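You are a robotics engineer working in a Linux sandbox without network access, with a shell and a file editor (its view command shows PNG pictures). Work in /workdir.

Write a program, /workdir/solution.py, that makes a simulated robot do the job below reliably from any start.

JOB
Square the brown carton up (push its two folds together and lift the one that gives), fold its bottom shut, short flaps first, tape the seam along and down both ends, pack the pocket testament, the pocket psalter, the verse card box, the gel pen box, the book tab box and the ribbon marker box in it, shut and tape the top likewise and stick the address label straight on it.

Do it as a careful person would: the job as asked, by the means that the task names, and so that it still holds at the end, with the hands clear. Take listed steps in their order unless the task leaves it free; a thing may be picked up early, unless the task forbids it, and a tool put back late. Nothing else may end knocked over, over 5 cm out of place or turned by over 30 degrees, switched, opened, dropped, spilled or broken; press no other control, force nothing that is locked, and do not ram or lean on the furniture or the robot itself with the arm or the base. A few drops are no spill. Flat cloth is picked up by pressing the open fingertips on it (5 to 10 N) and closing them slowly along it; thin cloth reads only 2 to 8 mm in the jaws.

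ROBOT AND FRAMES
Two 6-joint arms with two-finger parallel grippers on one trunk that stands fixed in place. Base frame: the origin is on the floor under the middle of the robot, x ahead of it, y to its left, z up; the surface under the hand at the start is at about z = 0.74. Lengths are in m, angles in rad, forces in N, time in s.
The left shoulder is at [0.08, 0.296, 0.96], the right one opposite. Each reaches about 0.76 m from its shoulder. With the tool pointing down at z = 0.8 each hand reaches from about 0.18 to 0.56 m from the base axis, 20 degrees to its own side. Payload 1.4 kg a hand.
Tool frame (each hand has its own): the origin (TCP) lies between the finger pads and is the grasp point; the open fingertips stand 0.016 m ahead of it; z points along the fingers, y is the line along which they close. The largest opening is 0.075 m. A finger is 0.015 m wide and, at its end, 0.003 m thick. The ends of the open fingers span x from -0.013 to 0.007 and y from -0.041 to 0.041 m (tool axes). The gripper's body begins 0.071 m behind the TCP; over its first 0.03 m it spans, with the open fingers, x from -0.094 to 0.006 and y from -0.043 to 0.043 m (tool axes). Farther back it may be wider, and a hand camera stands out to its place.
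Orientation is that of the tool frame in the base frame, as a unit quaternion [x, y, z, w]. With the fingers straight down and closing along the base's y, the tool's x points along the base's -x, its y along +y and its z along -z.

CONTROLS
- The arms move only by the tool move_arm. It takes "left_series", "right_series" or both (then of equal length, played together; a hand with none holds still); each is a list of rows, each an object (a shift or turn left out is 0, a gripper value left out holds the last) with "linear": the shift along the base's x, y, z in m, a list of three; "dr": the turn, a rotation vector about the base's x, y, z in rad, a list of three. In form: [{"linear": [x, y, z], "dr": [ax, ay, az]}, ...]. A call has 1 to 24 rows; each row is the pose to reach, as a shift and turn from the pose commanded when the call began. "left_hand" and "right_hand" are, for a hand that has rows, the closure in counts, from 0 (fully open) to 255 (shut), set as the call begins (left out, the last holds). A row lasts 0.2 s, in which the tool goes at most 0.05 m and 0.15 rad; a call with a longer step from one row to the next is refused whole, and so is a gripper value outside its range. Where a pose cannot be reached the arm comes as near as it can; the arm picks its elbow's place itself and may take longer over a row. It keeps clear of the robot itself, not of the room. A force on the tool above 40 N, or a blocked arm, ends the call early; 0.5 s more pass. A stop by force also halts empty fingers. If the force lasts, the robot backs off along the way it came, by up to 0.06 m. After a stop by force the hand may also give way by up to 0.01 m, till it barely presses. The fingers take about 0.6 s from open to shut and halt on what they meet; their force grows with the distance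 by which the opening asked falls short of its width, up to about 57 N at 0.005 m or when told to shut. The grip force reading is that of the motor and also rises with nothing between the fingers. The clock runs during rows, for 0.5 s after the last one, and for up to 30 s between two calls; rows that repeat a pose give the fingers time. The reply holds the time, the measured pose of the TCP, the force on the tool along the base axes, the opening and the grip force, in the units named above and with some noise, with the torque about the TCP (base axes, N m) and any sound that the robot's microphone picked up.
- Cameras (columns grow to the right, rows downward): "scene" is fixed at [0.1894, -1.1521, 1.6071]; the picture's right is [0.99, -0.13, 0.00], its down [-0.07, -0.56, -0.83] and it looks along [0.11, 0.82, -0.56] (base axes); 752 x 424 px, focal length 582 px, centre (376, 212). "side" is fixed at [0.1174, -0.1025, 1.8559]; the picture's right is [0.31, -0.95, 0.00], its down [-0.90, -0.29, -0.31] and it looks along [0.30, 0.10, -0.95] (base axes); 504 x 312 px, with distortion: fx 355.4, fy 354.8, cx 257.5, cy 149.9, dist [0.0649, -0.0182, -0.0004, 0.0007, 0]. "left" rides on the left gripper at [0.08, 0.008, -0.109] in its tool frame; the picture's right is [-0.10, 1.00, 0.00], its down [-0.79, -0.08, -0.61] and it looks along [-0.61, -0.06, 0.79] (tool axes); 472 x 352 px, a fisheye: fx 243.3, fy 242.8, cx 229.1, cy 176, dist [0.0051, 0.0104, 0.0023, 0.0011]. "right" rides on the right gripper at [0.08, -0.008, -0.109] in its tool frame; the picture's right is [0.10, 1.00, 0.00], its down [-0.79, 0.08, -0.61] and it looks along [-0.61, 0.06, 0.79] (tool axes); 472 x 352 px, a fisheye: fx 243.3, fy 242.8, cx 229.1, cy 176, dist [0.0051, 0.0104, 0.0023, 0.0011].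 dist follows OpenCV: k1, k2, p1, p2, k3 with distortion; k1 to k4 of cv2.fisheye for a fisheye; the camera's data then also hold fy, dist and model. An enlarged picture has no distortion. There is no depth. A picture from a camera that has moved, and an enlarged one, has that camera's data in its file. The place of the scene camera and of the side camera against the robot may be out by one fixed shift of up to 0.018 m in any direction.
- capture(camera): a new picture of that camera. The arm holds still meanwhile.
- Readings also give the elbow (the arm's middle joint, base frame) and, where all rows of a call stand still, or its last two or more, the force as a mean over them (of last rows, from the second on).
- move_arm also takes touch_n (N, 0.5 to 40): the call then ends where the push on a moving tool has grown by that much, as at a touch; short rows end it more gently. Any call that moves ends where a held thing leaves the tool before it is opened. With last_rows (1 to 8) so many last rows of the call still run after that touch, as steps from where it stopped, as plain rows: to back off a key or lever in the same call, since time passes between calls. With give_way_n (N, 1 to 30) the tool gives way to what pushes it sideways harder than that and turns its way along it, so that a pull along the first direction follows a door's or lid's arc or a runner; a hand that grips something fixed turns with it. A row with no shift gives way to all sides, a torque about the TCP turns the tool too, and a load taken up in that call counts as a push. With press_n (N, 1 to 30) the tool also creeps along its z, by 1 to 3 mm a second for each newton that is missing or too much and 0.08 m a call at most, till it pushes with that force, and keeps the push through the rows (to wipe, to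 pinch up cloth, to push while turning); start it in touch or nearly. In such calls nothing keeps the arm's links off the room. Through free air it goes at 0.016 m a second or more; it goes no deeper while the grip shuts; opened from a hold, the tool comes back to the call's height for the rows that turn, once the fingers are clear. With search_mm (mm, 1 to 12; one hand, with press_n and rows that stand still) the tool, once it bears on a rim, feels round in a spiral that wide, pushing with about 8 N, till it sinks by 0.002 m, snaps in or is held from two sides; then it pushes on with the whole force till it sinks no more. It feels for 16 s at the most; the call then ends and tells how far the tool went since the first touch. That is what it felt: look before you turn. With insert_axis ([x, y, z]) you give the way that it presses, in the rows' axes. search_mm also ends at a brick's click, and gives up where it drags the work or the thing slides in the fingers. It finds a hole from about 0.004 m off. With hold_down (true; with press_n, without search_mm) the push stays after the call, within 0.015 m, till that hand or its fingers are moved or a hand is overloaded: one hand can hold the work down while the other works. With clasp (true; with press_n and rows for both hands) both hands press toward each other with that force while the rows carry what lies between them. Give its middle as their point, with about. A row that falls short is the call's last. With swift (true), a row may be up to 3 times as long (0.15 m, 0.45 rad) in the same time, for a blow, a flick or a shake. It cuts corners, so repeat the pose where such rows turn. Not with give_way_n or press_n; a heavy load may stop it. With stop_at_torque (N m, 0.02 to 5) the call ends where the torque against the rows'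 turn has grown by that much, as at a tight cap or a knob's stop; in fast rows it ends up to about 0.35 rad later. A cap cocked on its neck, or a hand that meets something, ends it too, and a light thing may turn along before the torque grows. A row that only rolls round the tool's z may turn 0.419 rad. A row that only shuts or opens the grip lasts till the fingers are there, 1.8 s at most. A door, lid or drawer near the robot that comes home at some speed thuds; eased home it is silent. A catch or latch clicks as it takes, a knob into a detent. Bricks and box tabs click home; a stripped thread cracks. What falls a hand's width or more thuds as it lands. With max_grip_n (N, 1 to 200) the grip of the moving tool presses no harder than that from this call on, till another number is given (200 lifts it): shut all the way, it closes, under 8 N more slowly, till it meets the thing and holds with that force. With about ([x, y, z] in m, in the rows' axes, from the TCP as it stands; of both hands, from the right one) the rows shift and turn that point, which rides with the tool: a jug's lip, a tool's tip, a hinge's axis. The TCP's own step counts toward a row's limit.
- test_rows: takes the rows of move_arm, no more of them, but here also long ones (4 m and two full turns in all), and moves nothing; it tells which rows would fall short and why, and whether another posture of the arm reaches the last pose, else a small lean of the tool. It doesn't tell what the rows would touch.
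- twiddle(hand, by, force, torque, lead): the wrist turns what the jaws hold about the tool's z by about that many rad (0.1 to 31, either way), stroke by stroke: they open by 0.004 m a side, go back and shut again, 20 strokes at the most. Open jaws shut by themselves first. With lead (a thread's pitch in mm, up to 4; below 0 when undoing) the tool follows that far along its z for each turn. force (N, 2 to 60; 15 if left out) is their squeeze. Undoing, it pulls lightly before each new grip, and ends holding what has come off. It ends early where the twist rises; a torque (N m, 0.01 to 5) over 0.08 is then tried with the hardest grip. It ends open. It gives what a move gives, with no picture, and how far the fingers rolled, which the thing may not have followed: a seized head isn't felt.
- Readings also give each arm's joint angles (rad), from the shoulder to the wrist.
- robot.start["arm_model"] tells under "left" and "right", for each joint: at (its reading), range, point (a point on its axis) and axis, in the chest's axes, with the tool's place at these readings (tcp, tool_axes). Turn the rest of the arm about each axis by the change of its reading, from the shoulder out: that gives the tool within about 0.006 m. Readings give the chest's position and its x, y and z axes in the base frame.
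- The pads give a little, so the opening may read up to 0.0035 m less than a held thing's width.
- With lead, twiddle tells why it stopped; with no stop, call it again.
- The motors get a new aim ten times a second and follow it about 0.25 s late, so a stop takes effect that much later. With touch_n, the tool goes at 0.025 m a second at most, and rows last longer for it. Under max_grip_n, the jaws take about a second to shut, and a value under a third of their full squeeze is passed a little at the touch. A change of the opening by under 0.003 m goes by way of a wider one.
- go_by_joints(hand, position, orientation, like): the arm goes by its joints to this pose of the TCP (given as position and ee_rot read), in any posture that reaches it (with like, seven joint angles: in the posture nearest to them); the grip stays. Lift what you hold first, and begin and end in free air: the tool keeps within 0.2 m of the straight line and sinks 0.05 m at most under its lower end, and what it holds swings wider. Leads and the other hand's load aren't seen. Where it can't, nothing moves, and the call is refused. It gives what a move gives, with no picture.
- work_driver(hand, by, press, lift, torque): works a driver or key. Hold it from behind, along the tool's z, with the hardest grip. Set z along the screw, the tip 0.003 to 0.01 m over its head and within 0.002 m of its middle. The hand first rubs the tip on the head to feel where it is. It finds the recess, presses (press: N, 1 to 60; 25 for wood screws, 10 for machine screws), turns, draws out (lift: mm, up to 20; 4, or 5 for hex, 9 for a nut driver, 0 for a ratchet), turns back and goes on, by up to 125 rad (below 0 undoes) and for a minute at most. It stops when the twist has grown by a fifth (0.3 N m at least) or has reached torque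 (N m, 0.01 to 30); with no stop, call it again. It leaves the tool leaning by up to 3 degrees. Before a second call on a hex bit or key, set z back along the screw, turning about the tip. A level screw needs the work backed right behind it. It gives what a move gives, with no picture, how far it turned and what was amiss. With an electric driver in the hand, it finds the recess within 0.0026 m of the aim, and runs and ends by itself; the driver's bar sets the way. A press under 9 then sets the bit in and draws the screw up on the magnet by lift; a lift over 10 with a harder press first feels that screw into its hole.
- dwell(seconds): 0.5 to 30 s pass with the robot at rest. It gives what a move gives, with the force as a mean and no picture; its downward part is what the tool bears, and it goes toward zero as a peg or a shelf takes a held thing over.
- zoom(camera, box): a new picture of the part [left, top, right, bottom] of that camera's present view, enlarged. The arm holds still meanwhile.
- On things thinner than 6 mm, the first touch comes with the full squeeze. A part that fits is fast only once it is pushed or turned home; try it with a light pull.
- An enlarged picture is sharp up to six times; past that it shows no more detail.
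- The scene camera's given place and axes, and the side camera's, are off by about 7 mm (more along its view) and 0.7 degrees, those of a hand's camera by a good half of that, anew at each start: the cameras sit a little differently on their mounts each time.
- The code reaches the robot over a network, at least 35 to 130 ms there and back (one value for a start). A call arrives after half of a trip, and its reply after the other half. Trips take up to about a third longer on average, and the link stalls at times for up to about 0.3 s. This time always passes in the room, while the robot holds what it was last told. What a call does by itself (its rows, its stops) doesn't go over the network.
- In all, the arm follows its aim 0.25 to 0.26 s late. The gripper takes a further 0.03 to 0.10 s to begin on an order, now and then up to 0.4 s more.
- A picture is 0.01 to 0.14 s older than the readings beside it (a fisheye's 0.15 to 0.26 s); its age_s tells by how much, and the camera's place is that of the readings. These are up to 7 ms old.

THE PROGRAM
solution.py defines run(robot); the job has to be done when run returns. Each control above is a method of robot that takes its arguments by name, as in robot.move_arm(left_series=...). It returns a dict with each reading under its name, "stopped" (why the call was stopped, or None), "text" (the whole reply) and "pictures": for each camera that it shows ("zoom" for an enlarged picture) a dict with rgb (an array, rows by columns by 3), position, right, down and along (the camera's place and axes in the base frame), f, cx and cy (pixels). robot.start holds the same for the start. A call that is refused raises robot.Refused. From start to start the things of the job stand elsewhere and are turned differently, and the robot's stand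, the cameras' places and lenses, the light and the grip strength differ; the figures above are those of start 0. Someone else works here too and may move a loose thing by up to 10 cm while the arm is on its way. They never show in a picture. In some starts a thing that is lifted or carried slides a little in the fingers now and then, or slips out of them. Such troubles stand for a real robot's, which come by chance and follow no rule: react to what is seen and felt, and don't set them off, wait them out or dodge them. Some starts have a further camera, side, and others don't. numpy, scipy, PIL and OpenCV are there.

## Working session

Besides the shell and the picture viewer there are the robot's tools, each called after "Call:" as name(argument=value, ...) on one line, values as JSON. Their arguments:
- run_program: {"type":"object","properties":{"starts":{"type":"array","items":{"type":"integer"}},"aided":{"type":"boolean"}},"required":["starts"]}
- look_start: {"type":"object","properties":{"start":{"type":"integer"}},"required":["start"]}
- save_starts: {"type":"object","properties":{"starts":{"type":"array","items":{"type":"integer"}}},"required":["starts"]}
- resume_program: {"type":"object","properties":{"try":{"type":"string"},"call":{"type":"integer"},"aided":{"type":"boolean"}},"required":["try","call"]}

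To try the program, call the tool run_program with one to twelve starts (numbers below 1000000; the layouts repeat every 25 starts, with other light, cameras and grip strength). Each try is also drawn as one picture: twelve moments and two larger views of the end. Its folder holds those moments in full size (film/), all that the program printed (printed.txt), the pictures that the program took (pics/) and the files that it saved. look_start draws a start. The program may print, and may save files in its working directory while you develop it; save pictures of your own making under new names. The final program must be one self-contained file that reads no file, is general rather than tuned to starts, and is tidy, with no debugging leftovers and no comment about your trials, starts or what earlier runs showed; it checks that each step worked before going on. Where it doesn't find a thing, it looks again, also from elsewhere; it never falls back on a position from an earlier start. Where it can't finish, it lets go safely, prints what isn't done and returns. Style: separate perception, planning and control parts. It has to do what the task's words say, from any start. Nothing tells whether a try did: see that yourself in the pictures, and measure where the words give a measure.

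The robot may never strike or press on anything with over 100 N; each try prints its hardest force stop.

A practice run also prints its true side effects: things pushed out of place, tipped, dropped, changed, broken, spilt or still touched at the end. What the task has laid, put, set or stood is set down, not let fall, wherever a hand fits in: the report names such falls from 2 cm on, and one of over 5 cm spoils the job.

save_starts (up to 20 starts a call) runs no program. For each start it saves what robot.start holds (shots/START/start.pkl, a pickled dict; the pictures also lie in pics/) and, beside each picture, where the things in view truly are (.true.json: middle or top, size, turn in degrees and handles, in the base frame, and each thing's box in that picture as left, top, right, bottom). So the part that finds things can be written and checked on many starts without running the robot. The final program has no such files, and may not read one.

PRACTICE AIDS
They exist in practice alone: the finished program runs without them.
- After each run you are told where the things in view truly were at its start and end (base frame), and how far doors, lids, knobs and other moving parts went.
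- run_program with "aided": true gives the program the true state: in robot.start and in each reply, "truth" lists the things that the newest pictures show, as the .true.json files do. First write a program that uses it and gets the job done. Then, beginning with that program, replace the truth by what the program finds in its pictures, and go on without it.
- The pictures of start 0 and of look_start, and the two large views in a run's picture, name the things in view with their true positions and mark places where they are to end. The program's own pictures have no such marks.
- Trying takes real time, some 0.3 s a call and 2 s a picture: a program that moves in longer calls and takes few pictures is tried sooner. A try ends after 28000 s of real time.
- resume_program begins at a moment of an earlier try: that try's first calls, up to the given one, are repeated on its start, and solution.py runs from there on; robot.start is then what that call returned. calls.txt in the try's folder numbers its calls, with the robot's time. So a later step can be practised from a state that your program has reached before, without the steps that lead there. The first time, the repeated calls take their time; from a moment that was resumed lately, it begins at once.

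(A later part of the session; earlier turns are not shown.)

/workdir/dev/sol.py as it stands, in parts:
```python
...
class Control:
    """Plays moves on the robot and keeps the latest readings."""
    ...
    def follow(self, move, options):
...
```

```bash
cd /workdir && cat src/50_planning.py src/54_plan_tape.py; cat dev/drystubs.py 2>/dev/null
```

```text
# ======================================================================================
# Planning: clearances, routes and the tuning of manoeuvres
# ======================================================================================

# A point of the tool that bears on a surface, where it is expected, and the surface's normal.
Contact = namedtuple("Contact", "point spot normal")


@dataclass
class Move:
    """Paths of one or both hands, played together."""

    paths: dict
    step: float = 0.04                                  # the longest shift in one row
    rest: int = 0                                       # rows of standing still at the end
    opening: dict = field(default_factory=dict)         # set as the move begins
    touch: tuple = ()                                   # what fingertips and load may touch
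    ignore: tuple = ()                                  # what moves along, or is gone by then
    feel: dict = field(default_factory=dict)            # the Contact with which the move ends

    def of(self, hand):
        """One hand's share of the move."""
        return replace(self, paths={hand: self.paths[hand]},
                       opening={h: width for h, width in self.opening.items() if h == hand})


def gaps(centres, radii, solids):
    """The clearance between balls (... x n x 3) and the nearest solid."""
    nearest = np.full(centres.shape[:-1], 1.0)
    for solid in solids:
        local = np.abs((centres - origin(solid.pose)) @ solid.pose[:3, :3])
        if solid.form == "drum":
            local = vec(np.hypot(local[..., 0], local[..., 1]), 0, local[..., 2])
        beyond = local - solid.half
        nearest = np.minimum(nearest, norm(np.maximum(beyond, 0)) + np.minimum(beyond.max(-1), 0))
    return nearest - radii


def ball_gaps(a, a_radii, b, b_radii):
    squares = (a * a).sum(-1)[..., None] + (b * b).sum(-1)[..., None, :]
    distances = np.sqrt(np.maximum(squares - 2 * a @ np.swapaxes(b, -1, -2), 0))
    return (distances - a_radii[:, None] - b_radii).min((-1, -2))


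def filling_balls(solids):
    centres, radii = [np.zeros((0, 3))], []
    for solid in solids:
        radius = max(solid.half.min(), 0.01)
        spans = np.maximum(solid.half - radius, 0) * (0.8 if solid.form == "drum" else 1.0)
        axes = [np.linspace(-span, span, 1 + int(np.ceil(span / radius / 1.5))) for span in spans]
        grid = np.stack(np.meshgrid(*axes), -1).reshape(-1, 3)
        centres.append(place(solid.pose, grid))
        radii += [radius] * len(grid)
    return np.concatenate(centres), np.array(radii)


class Planner:
    """Rates moves by their room: 1 or more is comfortable, under 0 collides or is out of reach."""

    JOINT_ROOM, FREE_ROOM, WORK_ROOM, ARM_ROOM, SELF_ROOM = 0.1, 0.02, 0.008, 0.05, 0.02

    def __init__(self, world):
        self.world = world
        self.obstacles = world.obstacles()
        self.loads = {hand: filling_balls(world.load.get(hand, ())) for hand in HANDS}
        self.tools = {hand: world.tool(hand) for hand in HANDS}
        self.random = np.random.default_rng(0)

    def rooms(self, move, tools, opening):
        """The room of each pose (columns) in each respect (rows)."""
        near = [s for name, group in self.obstacles.items() for s in group
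                if name in move.touch and name not in move.ignore]
        far = [s for name, group in self.obstacles.items() for s in group
               if name not in move.touch + move.ignore]
        rows, true, nominal = [], [], []
        for hand, arm in self.world.arms.items():
            poses = path(move.paths.get(hand, tools[hand]))
            q, joint_room = arm.posture(poses)
            load, load_radii = self.loads[hand]
            balls = np.concatenate([arm.balls(q, opening[hand]), place(poses, load)], 1)
            radii = np.r_[BALL_RADIUS, load_radii]
            true += [balls, radii]
            nominal += [arm.balls(q, opening[hand], true=False), BALL_RADIUS]
            if hand in move.paths:
                held = np.arange(len(BALL_RADIUS), len(radii))
                whole, body, limb, tool = ((balls[:, part], radii[part]) for part in (
                    np.r_[MOVING_BALLS, held], BODY_BALLS, LIMB_BALLS, np.r_[TOOL_BALLS, held]))
                free = np.c_[gaps(*whole, far + STAND), gaps(*nominal[-2:], STAND)[:, MOVING_BALLS]]
                rows += [joint_room / self.JOINT_ROOM, free.min(-1) / self.FREE_ROOM,
                         gaps(*body, near).min(-1) / self.WORK_ROOM,
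                         ball_gaps(*limb, *tool) / self.SELF_ROOM]
        return np.array(rows + [np.minimum(ball_gaps(*true), ball_gaps(*nominal)) / self.ARM_ROOM])

    def clearance(self, hand):
        """How far the arm and its load are now from the nearest thing."""
        return self.rooms(Move({hand: self.tools[hand]}), self.tools, self.world.opening)[1, 0] * self.FREE_ROOM

    def rate(self, moves):
        """The least room of a manoeuvre, and a cost that sums up what is lacking."""
        tools, opening = dict(self.tools), dict(self.world.opening)
        least = []
        for move in moves.values():
            opening.update(move.opening)
            least += list(self.rooms(move, tools, opening).min(1))
            tools.update({hand: path(poses)[-1] for hand, poses in move.paths.items()})
        return min(least), (np.maximum(1 - np.array(least), 0) ** 2).sum()

    def descend(self, rate, starts, spread, low, high, rounds):
        """Random descent on the cost until the room is comfortable; gives room and argument."""
        room, cost, best = min(((*rate(x), x) for x in starts), key=lambda result: result[1])
        for _ in range(rounds):
            if room >= 0.95:
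                break
            chosen = self.random.random(len(best)) < max(0.4, 1.5 / len(best))
            size = 10 ** self.random.uniform(-1.3, 0)
            x = np.clip(best + size * chosen * self.random.normal(0, spread, len(best)), low, high)
            result = rate(x)
            if result[1] < cost:
                (room, cost), best = result, x
        return room, best

    def tune(self, build, rounds=250, **ranges):
        """The manoeuvre build(**values) with most room; ranges are (preferred, low, high)."""
        preferred, low, high = np.array(list(ranges.values()), float).T

        def rate(x):
            room, cost = self.rate(build(**dict(zip(ranges, x))))
            return room, cost + 0.3 * (((x - preferred) / (high - low)) ** 2).sum()

        room, best = self.descend(rate, [preferred], (high - low) / 2, low, high, rounds)
        values = dict(zip(ranges, best))
        return Plan(room, values, build(**values))

    def route(self, hand, goal, opening):
        """A path through free air from where the hand is to the goal, or None."""
        arm = self.world.arms[hand]
        first, last = arm.posture(path(self.tools[hand], goal))[0]
        opening = {**self.world.opening, hand: max(opening, self.world.opening[hand])}
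        ends = self.rooms(Move({hand: path(self.tools[hand], goal)}), self.tools, opening)

        def through(vias):
            corners = np.vstack([first, vias.reshape(2, 6), last])
            marks = np.r_[0, np.cumsum(np.abs(np.diff(corners, axis=0) * LEVERS).max(1) + 1e-6)]
            along = np.linspace(0, marks[-1], 2 + int(marks[-1] / 0.02))
            q = np.stack([np.interp(along, marks, joint) for joint in corners.T], 1)
            return arm.tool(q, sag=0.0), along

        def rate(vias):
            poses, along = through(vias)
            # Close to the ends no more room is asked for than the ends themselves have.
            asked = np.minimum(ends[:, :1] + 6 * along, ends[:, 1:] + 6 * (along[-1] - along))
            room = self.rooms(Move({hand: poses}), self.tools, opening) + 1 - np.minimum(asked, 1)
            return room.min(), (np.maximum(1 - room, 0) ** 2).sum() + along[-1]

        straight = np.linspace(first, last, 4)[1:3]
        starts = [(straight + lift * RAISE).ravel() for lift in (0, 0.2, 0.4, 0.7)]
        low, high = np.tile(JOINT_LOW + 0.1, 2), np.tile(JOINT_HIGH - 0.1, 2)
        room, vias = self.descend(rate, np.clip(starts, low, high), 0.6, low, high, 500)
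        return through(vias)[0][1:] if room > 0.4 else None


Plan = namedtuple("Plan", "room values moves")
LEVERS = np.array([0.45, 0.45, 0.35, 0.25, 0.2, 0.15])      # how far a joint's turn moves the hand
RAISE = np.array([0, -1.0, 0, 0, 0, 0])                     # the joint motion that lifts the hand

GAZE = at(0.08, 0, -0.109) @ Ry(-17)        # the middle of what a hand's camera sees past the fingers


def bearing(world, hand, target):
    """The direction, as a yaw, in which a point lies from an arm's foot."""
    outward = target - origin(world.arms[hand].foot)
    return np.degrees(np.arctan2(outward[1], outward[0]))


def plan_look(world, hand, target, distance, tilt, swing=0.0, roll=0.0):
    """Aim a hand's camera at a point, tilted from the vertical and swung out of the arm's plane."""
    facing = shift(target) @ Rz(bearing(world, hand, target))

    def build(distance, tilt, swing, roll):
        gaze = facing @ Rz(swing) @ Ry(-tilt) @ DOWN @ at(z=-distance) @ Rz(roll)
        return {"hover": Move({hand: gaze @ inverse(GAZE)})}

    return Planner(world).tune(build, distance=(distance, distance - 0.06, distance + 0.1),
                               tilt=(tilt, tilt - 35, tilt + 35), swing=(swing, swing - 35, swing + 35),
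                               roll=(roll, roll - 30, roll + 30))


def plan_stand_back(world, hand):
    """Take a hand away from the carton; an empty one faces it from there."""
    if hand == "right" and world.hold is not None:
        return Plan(1.0, {}, {"hover": Move({hand: world.arms[hand].tool(GUN_STANDBY)})})
    return plan_look(world, hand, origin(world.carton.middle), 0.42, 48, 15 * (hand == "right"))


GUN_STANDBY = np.array([-0.75, -0.35, -0.35, 0.45, 0.0, 0.0])

# Distance, tilt, swing and roll of the left hand's looks at the flat carton that together
# reveal the arm's errors; the right hand's are their mirror images.
CALIBRATION_LOOKS = ((0.27, 55, -50, 0), (0.3, 30, -25, 30), (0.27, 55, 0, 30), (0.35, 45, 25, 60),
                     (0.27, 55, -25, -60), (0.27, 45, -25, -90), (0.27, 45, 0, -30),
                     (0.27, 45, 50, -60), (0.27, 30, 75, -30))
# ======================================================================================
# Planning: the tape gun
# ======================================================================================

LEFT_END_PUSH, SEAM_PUSH, RIGHT_END_PUSH = 6.0, 12.0, 9.0      # the roller's, to make the tape stick
END_TILT = 57                       # of the gun, such that the blade stays off the right wall


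def bearing_gun(world, gun, grip, force=(0, 0, 0), weight=GUN_WEIGHT):
    """What to aim at so that the held gun gets to a pose and its roller exerts the force."""
    arm, (roller, balance) = world.arms["right"], place(inverse(grip), [(0, 0, 0), GUN_BALANCE])
    return arm.pressing(arm.pressing(gun @ grip, (0, 0, weight), balance), force, roller)


def work_pitch(world):
    """The least pitch of the grip at which the roller comfortably reaches the left end wall."""
    for pitch in range(148, 169, 4):
        crest = rolling(replace(world, hold=(pitch,)), [(END_WALL + ROLLER, 0, 12, -3.5, 0)])
        if world.arms["right"].posture(crest.paths["right"])[1] > 0.2:
            break
    return pitch


def swivel(gun, hold, pitch, rear, slide, lag):
    """The tool's path from a grip on the lying gun to the hold, the roller's end on the table."""
    share, foot = np.linspace(0, 1, 20), at(ROLLER, 0, -GUN_HALF_WIDTH)
    reared = gun @ at(slide * share) @ foot @ Ry(rear * share) @ inverse(foot)
    return reared @ gun_grip(pitch + (hold[0] - pitch) * share ** lag, *hold[1:])


SWIVEL_RANGES = dict(pitch=(20, -25, 35), rear=(66, 55, 78), slide=(0, -0.03, 0.08), lag=(1, 1, 1.8))


def plan_take_gun(world):
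    """Grip the handle lightly and rear the gun up, so that it swivels to the working grip."""
    arm, hold = world.arms["right"], (work_pitch(world),)
    work = dict(touch=("table",), ignore=("gun",))

    def build(**values):
        way = swivel(world.gun, hold, **values)
        return {"hover": Move({"right": at(z=0.06) @ way[0]}, opening={"right": 0.05}),
                "lower": Move({"right": way[0]}, 0.02, 1, touch=("table", "gun")),
                "swivel": Move({"right": arm.pressing(way[1:], (0, 0, GUN_WEIGHT / 2))}, 0.015, 2, **work),
                "lift": Move({"right": at(z=0.06) @ way[-1]}, 0.015, **work)}

    return Planner(world).tune(build, **SWIVEL_RANGES)


def plan_put_gun(world):
    """The reverse of taking it."""
    arm, grip = world.arms["right"], gun_grip(*world.hold)
    work = dict(touch=("table",))

    def build(**values):
        way = swivel(world.gun_home, world.hold, **values)[::-1]
        return {"hover": Move({"right": bearing_gun(world, at(z=0.045) @ way[0] @ inverse(grip), grip)}),
                "land": Move({"right": way[0]}, 0.008, 2, **work),
                "swivel": Move({"right": arm.pressing(way, (0, 0, 1.5))}, 0.015, 2, **work),
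                "free": Move({"right": at(z=0.06) @ way[-1]}, 0.03, opening={"right": 0.05}, **work)}

    return Planner(replace(world, load={})).tune(build, **SWIVEL_RANGES)


def rolling(world, stations, step=0.006, rest=0):
    """Lead the roller through stations (y, z, tilt, force y, force z) in the seam's plane."""
    mouth, grip = world.carton.mouth, gun_grip(*world.hold)
    y, z, tilt, force_y, force_z = np.array(stations, float).T
    gun, force = mouth @ at(0, y, z) @ Ry(90) @ Rz(tilt), rotate(mouth, vec(0, force_y, force_z))
    contact = Contact(origin(inverse(grip)), origin(gun[-1]), unit(force[-1]))
    return Move({"right": bearing_gun(world, gun, grip, force)}, step, rest, touch=("carton",),
                ignore=("packed",), feel={"right": contact})


def plan_show_gun(world):
    """Hold the gun over the seam."""
    def build(y, tilt):
        return {"hover": Move(rolling(world, [(y, 0.095, tilt, 0, 0)]).paths)}

    return Planner(world).tune(build, y=(-0.04, -0.12, 0), tilt=(40, 20, 60))


def run_out(world, start_y, start_tilt, run_tilt):
    """Set the roller down on the seam, and roll it to the right end and off it."""
    y, tilt = np.linspace((start_y, start_tilt), (0.008 - END_WALL, run_tilt), 4).T
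    moves = {"touch": rolling(world, [(start_y, ROLLER, start_tilt, 0, force) for force in (0, -4)], rest=1),
             "press": rolling(world, [(start_y, ROLLER, start_tilt, 0, -SEAM_PUSH)], 0.008, 1)}
    for leg in range(4):
        moves[f"roll {leg}"] = rolling(world, [(y[leg], ROLLER, tilt[leg], 0, -SEAM_PUSH)])
    moves["over"] = rolling(world, [(-END_WALL - 0.008, ROLLER + 0.004, END_TILT, 0, -2),
                                    (-END_WALL - ROLLER - 0.012, ROLLER, END_TILT, 0, 0)])
    return moves


def plan_tack(world):
    """Two fingertips shut the long flaps while a short strip is laid toward the right."""
    mouth, left = world.carton.mouth, world.arms["left"]

    def build(hold_y, hold_lean, start_y, run_tilt):
        def fingers(z, force):
            tool = mouth @ at(0, hold_y, z) @ Rx(-hold_lean) @ Rz(-90) @ DOWN @ FROM_TIP
            return left.pressing(tool, vec(z=-np.asarray(force)))

        return {"hover": Move({"left": fingers(0.085, 0)}, opening={"left": 0.066}),
                "hold": Move({"left": fingers([0.05, 0.025, 0], [0, 6, 18])}, 0.008, 1, touch=("carton",)),
                "near": rolling(world, [(start_y, 0.06, run_tilt, 0, 0)]),
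                **run_out(world, start_y, run_tilt, run_tilt)}

    shut = replace(world, carton=world.carton.with_upper_flaps(90, 90, 90, 90))
    return Planner(shut).tune(build, hold_y=(0.08, 0.06, 0.09), hold_lean=(40, 25, 55),
                              start_y=(0, -0.025, 0.02), run_tilt=(45, 25, 60))


def plan_strip(world):
    """The left hand steadies the carton while a strip is laid up the left wall and along the seam."""
    mouth, left = world.carton.mouth, world.arms["left"]
    wall = END_WALL + ROLLER

    def build(hold_y, hold_yaw, hold_lean, tilt, run_tilt):
        spread = min(0.07, 0.018 / max(abs(sin(hold_yaw)), 0.1))

        def fingers(z, force):
            tool = mouth @ at(-0.06, hold_y, z) @ Rz(hold_yaw) @ Ry(-hold_lean) @ DOWN @ FROM_TIP
            return left.pressing(tool, vec(z=-np.asarray(force)))

        return {"hover": Move({"left": fingers(0.04, 0)}, opening={"left": spread}),
                "hold": Move({"left": fingers([0.005, 0], [0, 19])}, 0.008, 1, touch=("carton",)),
                "near": rolling(world, [(0, 0.05, run_tilt, 0, 0), (wall + 0.02, 0.035, tilt + 10, 0, 0),
                                        (wall + 0.02, -0.046, tilt, 0, 0)], 0.02),
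                "meet": rolling(world, [(wall, -0.046, tilt, -3, 0)], rest=1),
                "set": rolling(world, [(wall, -0.046, tilt, -LEFT_END_PUSH, 0)], rest=1),
                "up": rolling(world, [(wall, -0.01, tilt, -LEFT_END_PUSH, 0)]),
                "crest": rolling(world, [(wall + 0.006, -0.002, tilt, 0, 0),
                                         (wall + 0.006, ROLLER + 0.008, tilt, 0, 0),
                                         (END_WALL - 0.008, ROLLER + 0.008, tilt, 0, 0)]),
                **run_out(world, END_WALL - 0.008, tilt, run_tilt)}

    return Planner(world).tune(build, hold_y=(0.065, -0.02, 0.075), hold_yaw=(-30, -60, 10),
                               hold_lean=(70, 35, 72), tilt=(10, 5, 13), run_tilt=(45, 25, 60))


def plan_strip_end(world):
    """The left hand backs the carton up while the strip is led down the right wall and cut."""
    mouth, left = world.carton.mouth, world.arms["left"]
    wall = -END_WALL - ROLLER

    def build(lean, depth, tilt):
        def fingers(gap, force, lift=0.0):
            tool = (mouth @ at(0, END_WALL + gap, lift - depth) @ Rx(-lean) @ Rz(90) @ DOWN
                    @ at(0.004) @ FROM_TIP)
            return left.pressing(tool, rotate(mouth, vec(y=-force)))

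        def both(gap, z, tilt, force, step=0.006, rest=1):
            move = rolling(world, [(wall - gap, z, tilt, force, 0)], step, rest)
            return replace(move, paths={**move.paths, "left": fingers(0.003 + gap / 2, 0.9 * force)})

        return {"hover": Move({"left": fingers(0.025, 0, 0.01)}, opening={"left": 0.07}),
                "round": both(0.012, -0.02, tilt, 0, 0.008, 0),
                "near": both(0, -0.02, tilt, 0, 0.008, 0),
                "meet": both(0, -0.02, tilt, 3),
                "set": both(0, -0.014, tilt, 0.7 * RIGHT_END_PUSH),
                "press": both(0, -0.012, tilt, RIGHT_END_PUSH),
                "down": both(0, -0.053, tilt, RIGHT_END_PUSH),
                "cut": both(0, -0.056, 32, 5, 0.012),
                "off": both(0.04, -0.05, 35, 0, 0.015, 0),
                "up": rolling(world, [(wall - 0.035, 0.03, 45, 0, 0)], 0.02)}

    return Planner(world).tune(build, lean=(55, 40, 75), depth=(0.03, 0.018, 0.04), tilt=(END_TILT, 52, 65))
Control.LEAST_ROOM=-99
_go=Control.go
def go(c,m):
    try:_go(c,m)
    except Setback:
        print('NOWAY(%s)'%sys._getframe(2).f_code.co_name,end=' ')
        for h,p in m.paths.items():c.world.aim[h]=c.world.arms[h].reading(path(p))[0]
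Control.go=go
_pd=sol.plan_drag
def pd(w,n,g):print('drag%d'%(1e3*norm(origin(g)-origin(w.items[n]))),end=' ');return _pd(w,n,g)
sol.plan_drag=pd
```

```bash
cd /workdir && cat dev/rig.py; cat tools/sol; cat tools/build; cat src/45_scout.py
```

```text
"""dev wrapper: call counting, snapshots, logging, truth-backed perception"""
import sys;sys.path.insert(0,'/workdir/dev')
import sol,pickle,glob,time,traceback
from sol import *
from fake import explain,fmt
class Proxy:
    def __init__(s,robot,n=0):
        s.r=robot;s.n=n;s.start=robot.start;s.Refused=robot.Refused;s.truth={};s.seen={};s.note(robot.start)
        if 'left_position' not in s.start: s.start=s.dwell(seconds=.5)
    def note(s,r):
        if r.get('truth'): s.seen={t['name']:t for t in r['truth']};s.truth.update(s.seen)
    def __getattr__(s,k):
        def f(**kw):
            r=getattr(s.r,k)(**kw);s.n+=1;s.note(r);return r
        return f
    def state(s,only=None):
        o=[]
        for n,t in sorted(s.seen.items()):
            if 'now' in t:
                if min(abs(t['now']),abs(t['now']-90))>2.5 and 'back wall' not in n and 'right wall' not in n:o.append(''.join(a[0] for a in n.split()[2:4])+f"={t['now']:.0f}")
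            elif n in('brown carton',only) or (n=='red tape gun' and JOB[0].world.hold is None):o.append(f"{n.split()[-1]}{t['centre']} y{t['yaw']} t{t['tilt']}")
        return ' '.join(o)
NAMES={};OPT=dict(shots=(),verbose=True)
_tune=Planner.tune
def tune(self,build,*a,**k):
    t=time.time();p=_tune(self,build,*a,**k);n=build.__qualname__.split('.')[0][5:]
    for key,m in p.moves.items(): m.label=f'{n}.{key}'
    if (p.room<.9 or (n!='look' and OPT['verbose'])) and not (n=='pick' and (a==(0,) or p.room<-1)): print(f' plan {n} {p.room:.2f} {time.time()-t:.1f}s',fmt(p.values),explain(self,p.moves,min(.9,p.room+.1)))
    return p
Planner.tune=tune
def roller(c):
    j=JOB[0]
    if j.world.hold is None:return ' TIP'+''.join(str(np.round(place(inverse(j.world.carton.mouth),[c.tip(h)])[0]*1e3).astype(int)) for h in HANDS) if OPT.get('tips') else ''
    G=c.tool('right')@inverse(gun_grip(*j.world.hold));M=inverse(j.world.carton.mouth)@G;t=c.robot.seen.get('red tape gun')
    return f" ROLL{np.round(origin(M)*1e3).astype(int)} t{np.degrees(np.arctan2(M[1,0],-M[2,0])):.0f}"+(f" d{np.round((origin(j.S@shift(t['centre']))-origin(G@at(-.1415,.0505)))*1e3).astype(int)}" if t and hasattr(j,'S') else '')
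_play=Control.play;_follow=Control.follow;LABS=[]
def play(self,*moves,**o):
    LABS[:]=[getattr(m,'label',None) for m in moves];_play(self,*moves,**o)
def follow(self,m,o):
    lab=LABS.pop(0);self.ROWS=OPT.get('trace',{}).get(lab,24);n=len(self.heard)
    try:_follow(self,m,o)
    finally:
        if (lab or o or self.heard[n:]) and OPT['verbose']:
            s=''
            for h in m.paths:
                e=origin(self.tool(h))-origin(path(m.paths[h])[-1]);s+=f" {h[0]}:e{np.round(e*1e3).astype(int)} F{np.round(self.reply[h+'_ft_force']).astype(int)}"+(f" w={self.width(h)}" if o else '')
            print(f"  #{self.robot.n} {lab}{s}{roller(self)}",''.join(h[0] for h in self.heard[n:]).upper(),'|',self.robot.state(OPT.get('item')))
    if lab in OPT['shots']: JOB[0].shot(lab)
    if lab in OPT.get('side_shots',()): JOB[0].shot(lab,cam='side')
Control.play=play;Control.follow=follow
_of=Move.of
def of(m,h):
    n=_of(m,h)
    if hasattr(m,'label'):n.label=m.label
    return n
Move.of=of
_send=Control.send
def send(self,rows,o):
    _send(self,rows,o)
    if self.ROWS<24:
        print('     .',*[f"{h[0]}:e{np.round((origin(self.reading(h))-origin(rows[h][-1]))*1e3).astype(int)} F{np.round(self.reply[h+'_ft_force']).astype(int)}" for h in rows],roller(self),''.join(h[0] for h in self.heard).upper(),self.robot.state(OPT.get('item')))
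        if OPT.get('film'):JOB[0].shot('t')
Control.send=send
JOB=[None]
def err(A,B,m=360):return '%d,%d,%d'%(*((origin(A)-origin(B))[:2]*1e3).round(),round((heading(A)-heading(B)+m/2)%m-m/2))
def true_carton(T,tumbles):
    t=T['brown carton'];g=on_table(*t['centre'][:2],(t['yaw']+180)%180-90)@at([0,1,0,-1][tumbles]*HALF_WIDTH)
    f=lambda e:tuple(T.get(f'brown carton {w} {e} flap',{}).get('now',-1) for w in('front','left','back','right'))
    return Carton(getattr(JOB[0],'S',np.eye(4))@g,tumbles,T['brown carton left wall']['now'],f('bottom'),f('top'))
def cs(c):return f"t{c.tumbles} w{c.wall:.0f}"+(' '+'/'.join('%.0f'%a for a in c.upper_flaps) if c.tumbles%2 else '')
Q=[]
def spy(name,show):
    f=getattr(sol,name)
    def g(*a,**k):r=f(*a,**k);Q.append(show(r));return r
    setattr(sol,name,g)
spy('refine',lambda r:'%.2f'%r[1]+('@%.0f'%(1e3*norm(r[0])) if len(r[0])==2 else ''));spy('calibrate',lambda r:'%d views min %.2f med %.2f'%(len(r[2]),r[2].min(),np.median(r[2])));spy('taped_shares',lambda r:fmt({k[0]:v for k,v in r.items()}))
class Eyes(Scout):
    pics=[];depth=0
    def glance(s,h,X,r):
        c=s.cameras[h];p=s.control.zoom(h,c.box(s.world,X,r));s.pics.append(dict(pic=p,cam=pickle.dumps(c),world=pickle.dumps(s.world)));return c.view(s.world,p)
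    def compare(s,name,a,r):
        w=s.world;R=s.control.robot;T=R.truth;j=JOB[0]
        if name=='calibrate':
            if not w.carton:return
            if T:j.S=np.eye(4);j.S=w.carton.ground@inverse(true_carton(T,0).ground)
            return err(w.carton.ground,np.eye(4))+' J '+str(np.degrees([a.errors[3:6] for a in w.arms.values()]).round().astype(int).ravel())
        S=getattr(j,'S',np.eye(4));P=lambda n,yaw=90:S@shift(T[n]['centre'])@Rz(T[n]['yaw']+yaw)
        if name=='find_carton':
            o=f"{err(w.carton.ground,np.eye(4))} {cs(w.carton)}"
            if T:
                t=T['brown carton'];k=[c.tumbles for c in a or[w.carton] if (abs(t['tilt']-90)<30)==c.tumbles%2];c=true_carton(T,(k or[w.carton.tumbles])[0]);o+=f" true {err(w.carton.ground,c.ground)} {cs(c)}"
                if OPT.get('lean') and(r is None or c.tumbles!=w.carton.tumbles or norm(origin(c.ground)-origin(w.carton.ground))>.008 or abs(c.wall-w.carton.wall)>6 or c.tumbles%2 and np.abs(np.subtract(c.upper_flaps,w.carton.upper_flaps)).max()>25):
                    w.carton=c;o+=' LEANED'
            return o
        if name=='find_gun':return 'home '+err(w.gun,w.gun if w.gun_home is None else w.gun_home)+(' true '+err(w.gun,P('red tape gun',0)@at(.1415,-.0505)) if 'red tape gun' in T else '')
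        if name=='find_hold':
            G=s.control.tool('right')@inverse(gun_grip(*w.hold));t=R.seen.get('red tape gun')
            return '%.0f %.0f %.0f'%tuple(w.hold*(1,1e3,1e3))+(f" true {((origin(G@at(-.1415,.0505))-origin(P('red tape gun')))*1e3).round()} tilt {np.degrees(np.arccos(abs(G[2,2]))):.0f}/{t['tilt']} yaw {heading(G):.0f}/{t['yaw']}" if t else '')
        if name=='find_label':return err(w.feeder,P('address label')) if 'address label' in T else ''
        if name=='overview':return ' '.join(err(g,P(n),180) for n,g in w.items.items() if n in T)
        if name=='find_item':OPT['item']=a[0];return err(w.items[a[0]],np.eye(4),180)+(' true '+err(w.items[a[0]],P(a[0]),180) if a[0] in T else '')
        if name=='find_packed':return str(r)+(' '+err(w.packed[a[0]],Rz(90),180)+(' true '+err(w.carton.ground@w.packed[a[0]],P(a[0]),180) if a[0] in T else '') if r else '')
        if name=='sights':return str(r)+(' true '+err(w.items[a[0]],P(a[0]),180) if a[0] in T else '')
        if name=='label_on_carton':return None if r is None else err(r,Rz(90))
        return r
def logged(name):
    def g(s,*a,**k):
        r=e=None;t=time.process_time();n=len(s.pics);before=pickle.dumps(s.world);del Q[:]
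        try:r=getattr(Scout,name)(s,*a,**k)
        except Setback as x:e=x
        R=s.control.robot;o=s.compare(name,a,r);j=JOB[0]
        print(f'  {"?" if e else "*"}{R.n} {name} {o} q',*Q,f'{time.process_time()-t:.0f}s');del Q[:]
        if s.pics[n:]:pickle.dump(dict(pics=s.pics[n:],args=a,truth=R.truth,S=getattr(j,'S',None),before=before,after=pickle.dumps(s.world),reply={k:v for k,v in s.control.reply.items() if k!='pictures'}),open(f'see_{R.n:04d}_{name}.pkl','wb'))
        del s.pics[n:]
        if OPT.get('lean'):
            if name in('stayed','sees_packed'):return True
            if name=='bare_parts':return set()
            if name=='find_carton' and e:return []
        if e:raise e
        return r
    setattr(Eyes,name,g)
for n in('calibrate','stayed','find_carton','bare_parts','find_gun','find_hold','find_label','label_on_carton','overview','find_item','sights','find_packed'):logged(n)
class Dev(Job):
    k=0
    def __init__(s,robot):sol.Scout=lambda c:0;Job.__init__(s,robot);s.scout=Eyes.__new__(Eyes);s.scout.control,s.scout.world=s.control,s.world
    def shot(s,name,X=None,r=.25,cam=None):
        cam=cam or OPT.get('cam','scene');R=s.control.robot
        if cam=='side' and 'side' not in OPT: OPT['side']=R.capture(camera='side')['pictures']['side']
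        p=s.scene_data if cam=='scene' else OPT['side'];H,W=p['rgb'].shape[:2];X=origin(s.world.carton.mouth) if X is None else X
        c=(X-p['position'])@np.c_[p['right'],p['down'],p['along']];u=np.array([p['cx'],p['cy']])+p['f']*c[:2]/c[2];r=r*p['f']/c[2]
        z=R.zoom(camera=cam,box=[int(max(0,u[0]-r)),int(max(0,u[1]-r*.8)),int(min(W-1,u[0]+r)),int(min(H-1,u[1]+r*.8))])['pictures']['zoom']
        s.k+=1;cv2.imwrite(f'v{s.k:02d}_{name}.png',z['rgb'][:,:,::-1]);return z
_withdraw=Control.withdraw
def withdraw(c):
    if c.world.carton:JOB[0].shot(f'setback{c.robot.n}',r=.4)
    _withdraw(c)
Control.withdraw=withdraw
def run(robot,src=None,step=0,upto=99,tries=None,**opt):
    OPT.update(opt);R=Proxy(robot);sys.stdout=open('log.txt','w',buffering=1)
    job=JOB[0]=Dev(R)
    if tries:Dev.TRIES=tries
    if src:
        n,truth,job.scout.cameras,st=pickle.load(open(glob.glob(f'/workdir/runs/{src}/snap{step:02d}.pkl')[0],'rb'))
        R.n+=n;R.truth={**truth,**R.truth} if R.truth else {};job.world.__dict__.update(st.pop('world').__dict__);job.__dict__.update(st);job.k=0
    else: job.scene_data=robot.start['pictures']['scene'];Scout.__init__(job.scout,job.control)
    S=job.steps()
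    for i in range(step,len(S)+1):
        pickle.dump((R.n,R.truth,job.scout.cameras,{k:v for k,v in job.__dict__.items() if k not in('control','scout','views')}),open(f'snap{i:02d}.pkl','wb'))
        print(f"== step {i} call {R.n} {job.control.reply['time']:.0f}s cpu {time.process_time():.0f}",S[i][0] if i<len(S) else 'end')
        if i>upto or i==len(S):
            if OPT.get('end'):job.shot('end',cam=OPT['end'])
            break
        try:
            if not job.attempt(*S[i]):print('FAIL gave up');job.give_up();break
        except Exception: print('FAIL',[f'{f.name}:{f.lineno}' for f in traceback.extract_tb(sys.exc_info()[2])][1:],repr(sys.exc_info()[1]));break
    return job
#!/bin/bash
# sol 'args': writes a dev solution.py and rebuilds
/workdir/tools/build; printf "import sys; sys.path.insert(0,'/workdir/dev')\nimport rig\ndef run(robot): rig.run(robot,$1)\n" > /workdir/solution.py
#!/bin/bash
# build [out]: joins src/*.py into one file
out=${1:-/workdir/dev/sol.py}; first=1; : > $out.tmp
for f in /workdir/src/*.py; do [ $first = 1 ] || printf '\n\n' >> $out.tmp; first=0; cat $f >> $out.tmp; done; mv $out.tmp $out
class Scout:
    """Leads the hand cameras to where they see a thing, and enters what they find in the world."""

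    FOUND = 0.4         # the least share of a model's outline that must be seen

    def __init__(self, control):
        self.control, self.world = control, control.world
        self.cameras = {hand: Camera(control.robot.start, hand) for hand in HANDS}

    def glance(self, hand, target, radius):
        """A view of a ball round the target, from where the hand is."""
        camera = self.cameras[hand]
        return camera.view(self.world, self.control.zoom(hand, camera.box(self.world, target, radius)))

    def look(self, hand, target, radius, *stance):
        self.control.begin(plan_look(self.world, hand, target, *stance))
        return self.glance(hand, target, radius)

    def stayed(self, solids, hands):
        """Whether a thing is still where it was, as the hands that have come close see it."""
        corners = all_corners(solids)
        middle = corners.mean(0)
        views = [self.glance(hand, middle, norm(corners - middle).max() + 0.04) for hand in hands]
        offset, quality = displacement(views, solids)
        return quality > self.FOUND and norm(offset) < 0.006

    # ---- the first look round ----

    def survey(self):
        self.calibrate()
        world = self.world
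        x, y, _ = origin(world.carton.ground)
        world.zone = (min(x - 0.06, 0.37), x + 0.06, y - 0.125, y - 0.01)
        world.gun = on_table(x + 0.14, y - 0.4) @ at(z=GUN_HALF_WIDTH)
        world.feeder = on_table(x, y - 0.5) @ at(z=LABEL_HEIGHT)
        self.find_gun()
        self.find_label()
        world.gun_home = world.gun
        self.control.stand_back("right")
        self.overview(ITEMS)

    def calibrate(self):
        """Find the flat carton, and from many views of it the errors of both arms."""
        world = self.world
        table, sheet = fixed_solids(Carton(on_table(0.36, 0.03)))
        table = table._replace(pose=at(z=0.06) @ table.pose)        # with what is not yet known on it
        world.fixed = [table, sheet]
        wide = [self.look(hand, vec(0.43, y, TABLE), 0.4, 0.4, 20) for hand, y in (("right", -0.3), ("left", 0.2))]
        ground = search(wide, flat_solids, on_table(0.41, 0.03), 0.2, 40)
        world.fixed = [table, fixed_solids(Carton(ground))[1]]
        middle, views = origin(ground @ at(y=-HALF_WIDTH)), []
        for hand, s in SIDE.items():
            for distance, tilt, swing, roll in CALIBRATION_LOOKS:
                with suppress(Setback):
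                    views.append(self.look(hand, middle, 0.27, distance, tilt, s * swing, s * roll))
        arms, ground, qualities = calibrate(views, ground)
        require(np.sum(qualities > 0.3) >= 15, "the views of the flat carton disagree")
        world.arms, world.carton = arms, Carton(ground)
        world.fixed = fixed_solids(world.carton)

    # ---- the carton ----

    def carton_views(self):
        """Two views of the carton, with the hands out of the way."""
        world, middle = self.world, origin(self.world.carton.middle)
        self.control.stand_back()
        views = [self.glance("left", middle, 0.3)]
        views.append(self.glance("right", middle, 0.3) if world.hold is None else
                     self.look("left", middle, 0.3, 0.36, 60, -40))
        others = [s for name, group in world.obstacles().items() if name in ("gun", *world.items) for s in group]
        others += [s for hand, load in world.load.items() for s in moved(world.tool(hand), load)]
        return [view.disregard(others) for view in views]

    def find_carton(self, *states):
        """See where the carton is and in which of the states; gives the views."""
        states, views = states or [self.world.carton], self.carton_views()
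        for reach in (0.04, 0.14):
            fits = [fit_carton(views, state, reach) for state in states]
            carton, quality = max(fits, key=lambda fit: agreement(views, fit[0].solids()))
            if quality > self.FOUND:
                self.world.carton = carton
                return views
        raise Setback("the carton is not to be seen")

    def bare_parts(self, views):
        """The parts of the upper end that are seen to lack tape."""
        return {part for part, share in taped_shares(views, self.world.carton).items() if share < 0.9}

    # ---- the gun and the label ----

    STANCES = ((0.33, 20), (0.4, 35, 30), (0.4, 35, -30))

    def find_gun(self):
        world = self.world
        for stance, spin in zip(self.STANCES, (50, 180, 180)):
            view = self.look("right", origin(world.gun @ at(-0.14, 0.05)), stance[0] - 0.06, *stance)
            gun, quality = locate([view], gun_solids, world.gun, 0.15, spin)
            if quality > self.FOUND:
                world.gun = gun
                return
        raise Setback("the tape gun is not to be seen")

    def find_hold(self):
        """See how the gun sits in the right hand, sighting along the seam that it is to follow."""
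        world, control = self.world, self.control
        control.begin(plan_show_gun(world))
        carton, views = world.carton.solids(), []
        gun = moved(control.tool("right"), world.load["right"])
        target = origin(world.carton.mouth @ at(0, -0.03, 0.07))
        along_seam = heading(world.carton.ground) - 90 - bearing(world, "left", target)
        for tilt, swing in ((65, 0), (55, -15)):
            view = self.look("left", target, 0.3, 0.38, tilt, along_seam + swing)
            view.pose = shift(-displacement([copy(view).disregard(gun)], carton)[0]) @ view.pose
            views.append(view.disregard(carton))
        hold, quality = fit_hold(views, control.tool("right"), world.hold)
        require(quality > self.FOUND / 2, "the tape gun is not to be seen in the hand")
        world.hold_gun(hold)

    def find_label(self):
        world = self.world
        for stance in self.STANCES:
            views = [self.look("right", origin(world.feeder), stance[0] - 0.13, *stance)]
            rough = search(views, lambda top: label_solids(top) + feeder_solids(top), world.feeder, 0.15, 30)
            label, quality = locate(views, label_solids, rough, 0.012, 6)
            if quality > self.FOUND:
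                world.feeder = label
                return
        raise Setback("the label is not to be seen on its feeder")

    def label_on_carton(self):
        """The label's pose in the frame of the carton's top, or None."""
        mouth = self.world.carton.mouth
        for stance in self.STANCES:
            view = self.look("left", origin(mouth), 0.17, *stance)
            label, quality = locate([view], label_solids, mouth @ Rz(90), 0.06, 60)
            if quality > self.FOUND:
                return inverse(mouth) @ label
        return None

    # ---- the goods ----

    def overview(self, names):
        """Find goods anywhere on the left half of the table."""
        views, missing = [], set(names)
        for looks in ([(0.33, 0.28, 10, 0), (0.58, 0.28, 35, 0)], [(0.6, 0.15, 35, -25), (0.4, 0.45, 25, 20)]):
            for x, y, tilt, swing in looks if missing else ():
                views.append(self.look("left", vec(x, y, TABLE), 0.3, 0.38, tilt, swing))
                views[-1].disregard(self.world.carton.solids())
            for name in sorted(missing):
                ground, quality = locate(views, partial(item_solids, name), on_table(0.48, 0.28), 0.3, 90)
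                right, wrong = coverage(views, item_solids(name, ground))
                if quality > self.FOUND or (quality > 0.1 and right > 2 * wrong):
                    self.world.items[name] = ground
                    missing.remove(name)
        require(not missing, f"not to be seen: {', '.join(missing)}")

    def find_item(self, name):
        world = self.world
        for swing in (0, 25):
            view = self.look("left", origin(world.items[name]), 0.17, 0.3, 25, swing)
            ground, quality = locate([view.disregard(world.carton.solids())], partial(item_solids, name),
                                     world.items[name], 0.12, 90)
            if quality > self.FOUND:
                world.items[name] = ground
                return
            self.overview([name])
        raise Setback(f"the {name} is not to be seen clearly")

    def sights(self, name):
        """Whether the left hand, from close by, still sees the item; corrects its place."""
        ground, views = self.world.items[name], [self.glance("left", origin(self.world.items[name]), 0.12)]
        x, quality = refine(views, lambda x: item_solids(name, nudged(ground, x)), [0.01, 0.01, 5], (30, 15, 6))
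        self.world.items[name] = nudged(ground, x)
        return quality > self.FOUND

    def find_packed(self, name, berth=None):
        """Whether the item lies in the carton: near its berth, under the hand, or else anywhere."""
        world, model = self.world, partial(item_solids, name)
        ground = world.carton.ground
        if berth is not None:
            views = [self.glance("left", origin(ground @ berth), 0.13)]
            places = [search(views, model, ground @ berth, 0.04, 30)]
        else:
            views = [self.look("left", origin(ground), 0.17, 0.38, 5, swing) for swing in (-30, 30)]
            places = [search(views, model, ground @ at(z=FLOOR + z), 0.06, 90) for z in (0, 0.022, 0.044)]
        found = max(places, key=lambda pose: agreement(views, model(pose)))
        right, wrong = coverage(views, model(found))
        if right > 0.5 * wrong:
            world.packed[name] = inverse(ground) @ found
            world.items.pop(name, None)
        return name in world.packed
```

```bash
cd /workdir && cat >> dev/drystubs.py <<'E'
def _play(c,*moves,**o):
    for m in moves:c.follow(m,o)
Control.play=_play
V.pose=np.eye(4)
sol.displacement=lambda *a:0
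E
time tools/dry 4 2>&1 | tail -20
```

```text
4 [0.387 0.07 ] Traceback (most recent call last):
  File "/workdir/dev/dry.py", line 43, in <module>
    if not J.attempt(*st):pickle.dump(J.world,open(f'/tmp/dry{s}.pkl','wb'));break
           ~~~~~~~~~^^^^^
  File "/workdir/dev/sol.py", line 2036, in attempt
    step()
    ~~~~^^
  File "/workdir/dev/sol.py", line 2161, in tape
    self.lay(plan_tack)
    ~~~~~~~~^^^^^^^^^^^
  File "/workdir/dev/sol.py", line 2195, in lay
    self.scout.find_hold()
    ~~~~~~~~~~~~~~~~~~~~^^
  File "/workdir/dev/sol.py", line 979, in find_hold
    view.pose = shift(-displacement([copy(view).disregard(gun)], carton)[0]) @ view.pose
                       ~~~~~~~~~~~~~~~~~~~~~~~~~~~~~~~~~~~~~~~~~~~~~~~~~^^^
TypeError: 'int' object is not subscriptable
real	0m7.520s
user	0m7.243s
sys	0m0.234s
```

```bash
cd /workdir && sed -i 's/^sol.displacement=.*/sol.displacement=lambda *a:(np.zeros(3),1)/' dev/drystubs.py && time tools/dryall 4 3 11 17 2>&1 | tail -20; grep -n "def displacement" -A12 src/42_fitting.py
```

```text
3 [ 0.32  -0.058] ABABAB
4 [0.387 0.07 ] carry2.free:r.free=-0.08(body/gun) drag35 drag85 peel3.enter:r.free=-0.22(body/stand) ABABAB
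11 [0.487 0.12 ] ABABAB
17 [0.334 0.1  ] strip1.hold:l.free=-0.15(cam/stand) carry2.land:r.free=-0.15(finger/gun) drag85 drag135 drag85 strip3.hold:l.free=-0.19(cam/stand) label3.lay:r.free=-0.76(body/fixed) ABABAB
115:def displacement(views, solids):
116-    """The small level shift with which the solids fit the views, and how well they then fit."""
117-    x, quality = refine(views, lambda x: moved(at(*x), solids), [0.01, 0.01], (20, 10))
118-    return vec(*x), quality
119-
120-
121-def nudged(pose, x):
122-    return pose @ at(x[0], x[1]) @ Rz(x[2])
123-
124-
125-def locate(views, model, guess, reach, spin):
126-    """The pose of a rigid thing that lies on the table, and how well it fits (0 to 1)."""
127-    pose = search(views, model, guess, reach, spin)
real	2m34.316s
user	4m47.020s
sys	0m2.183s
```

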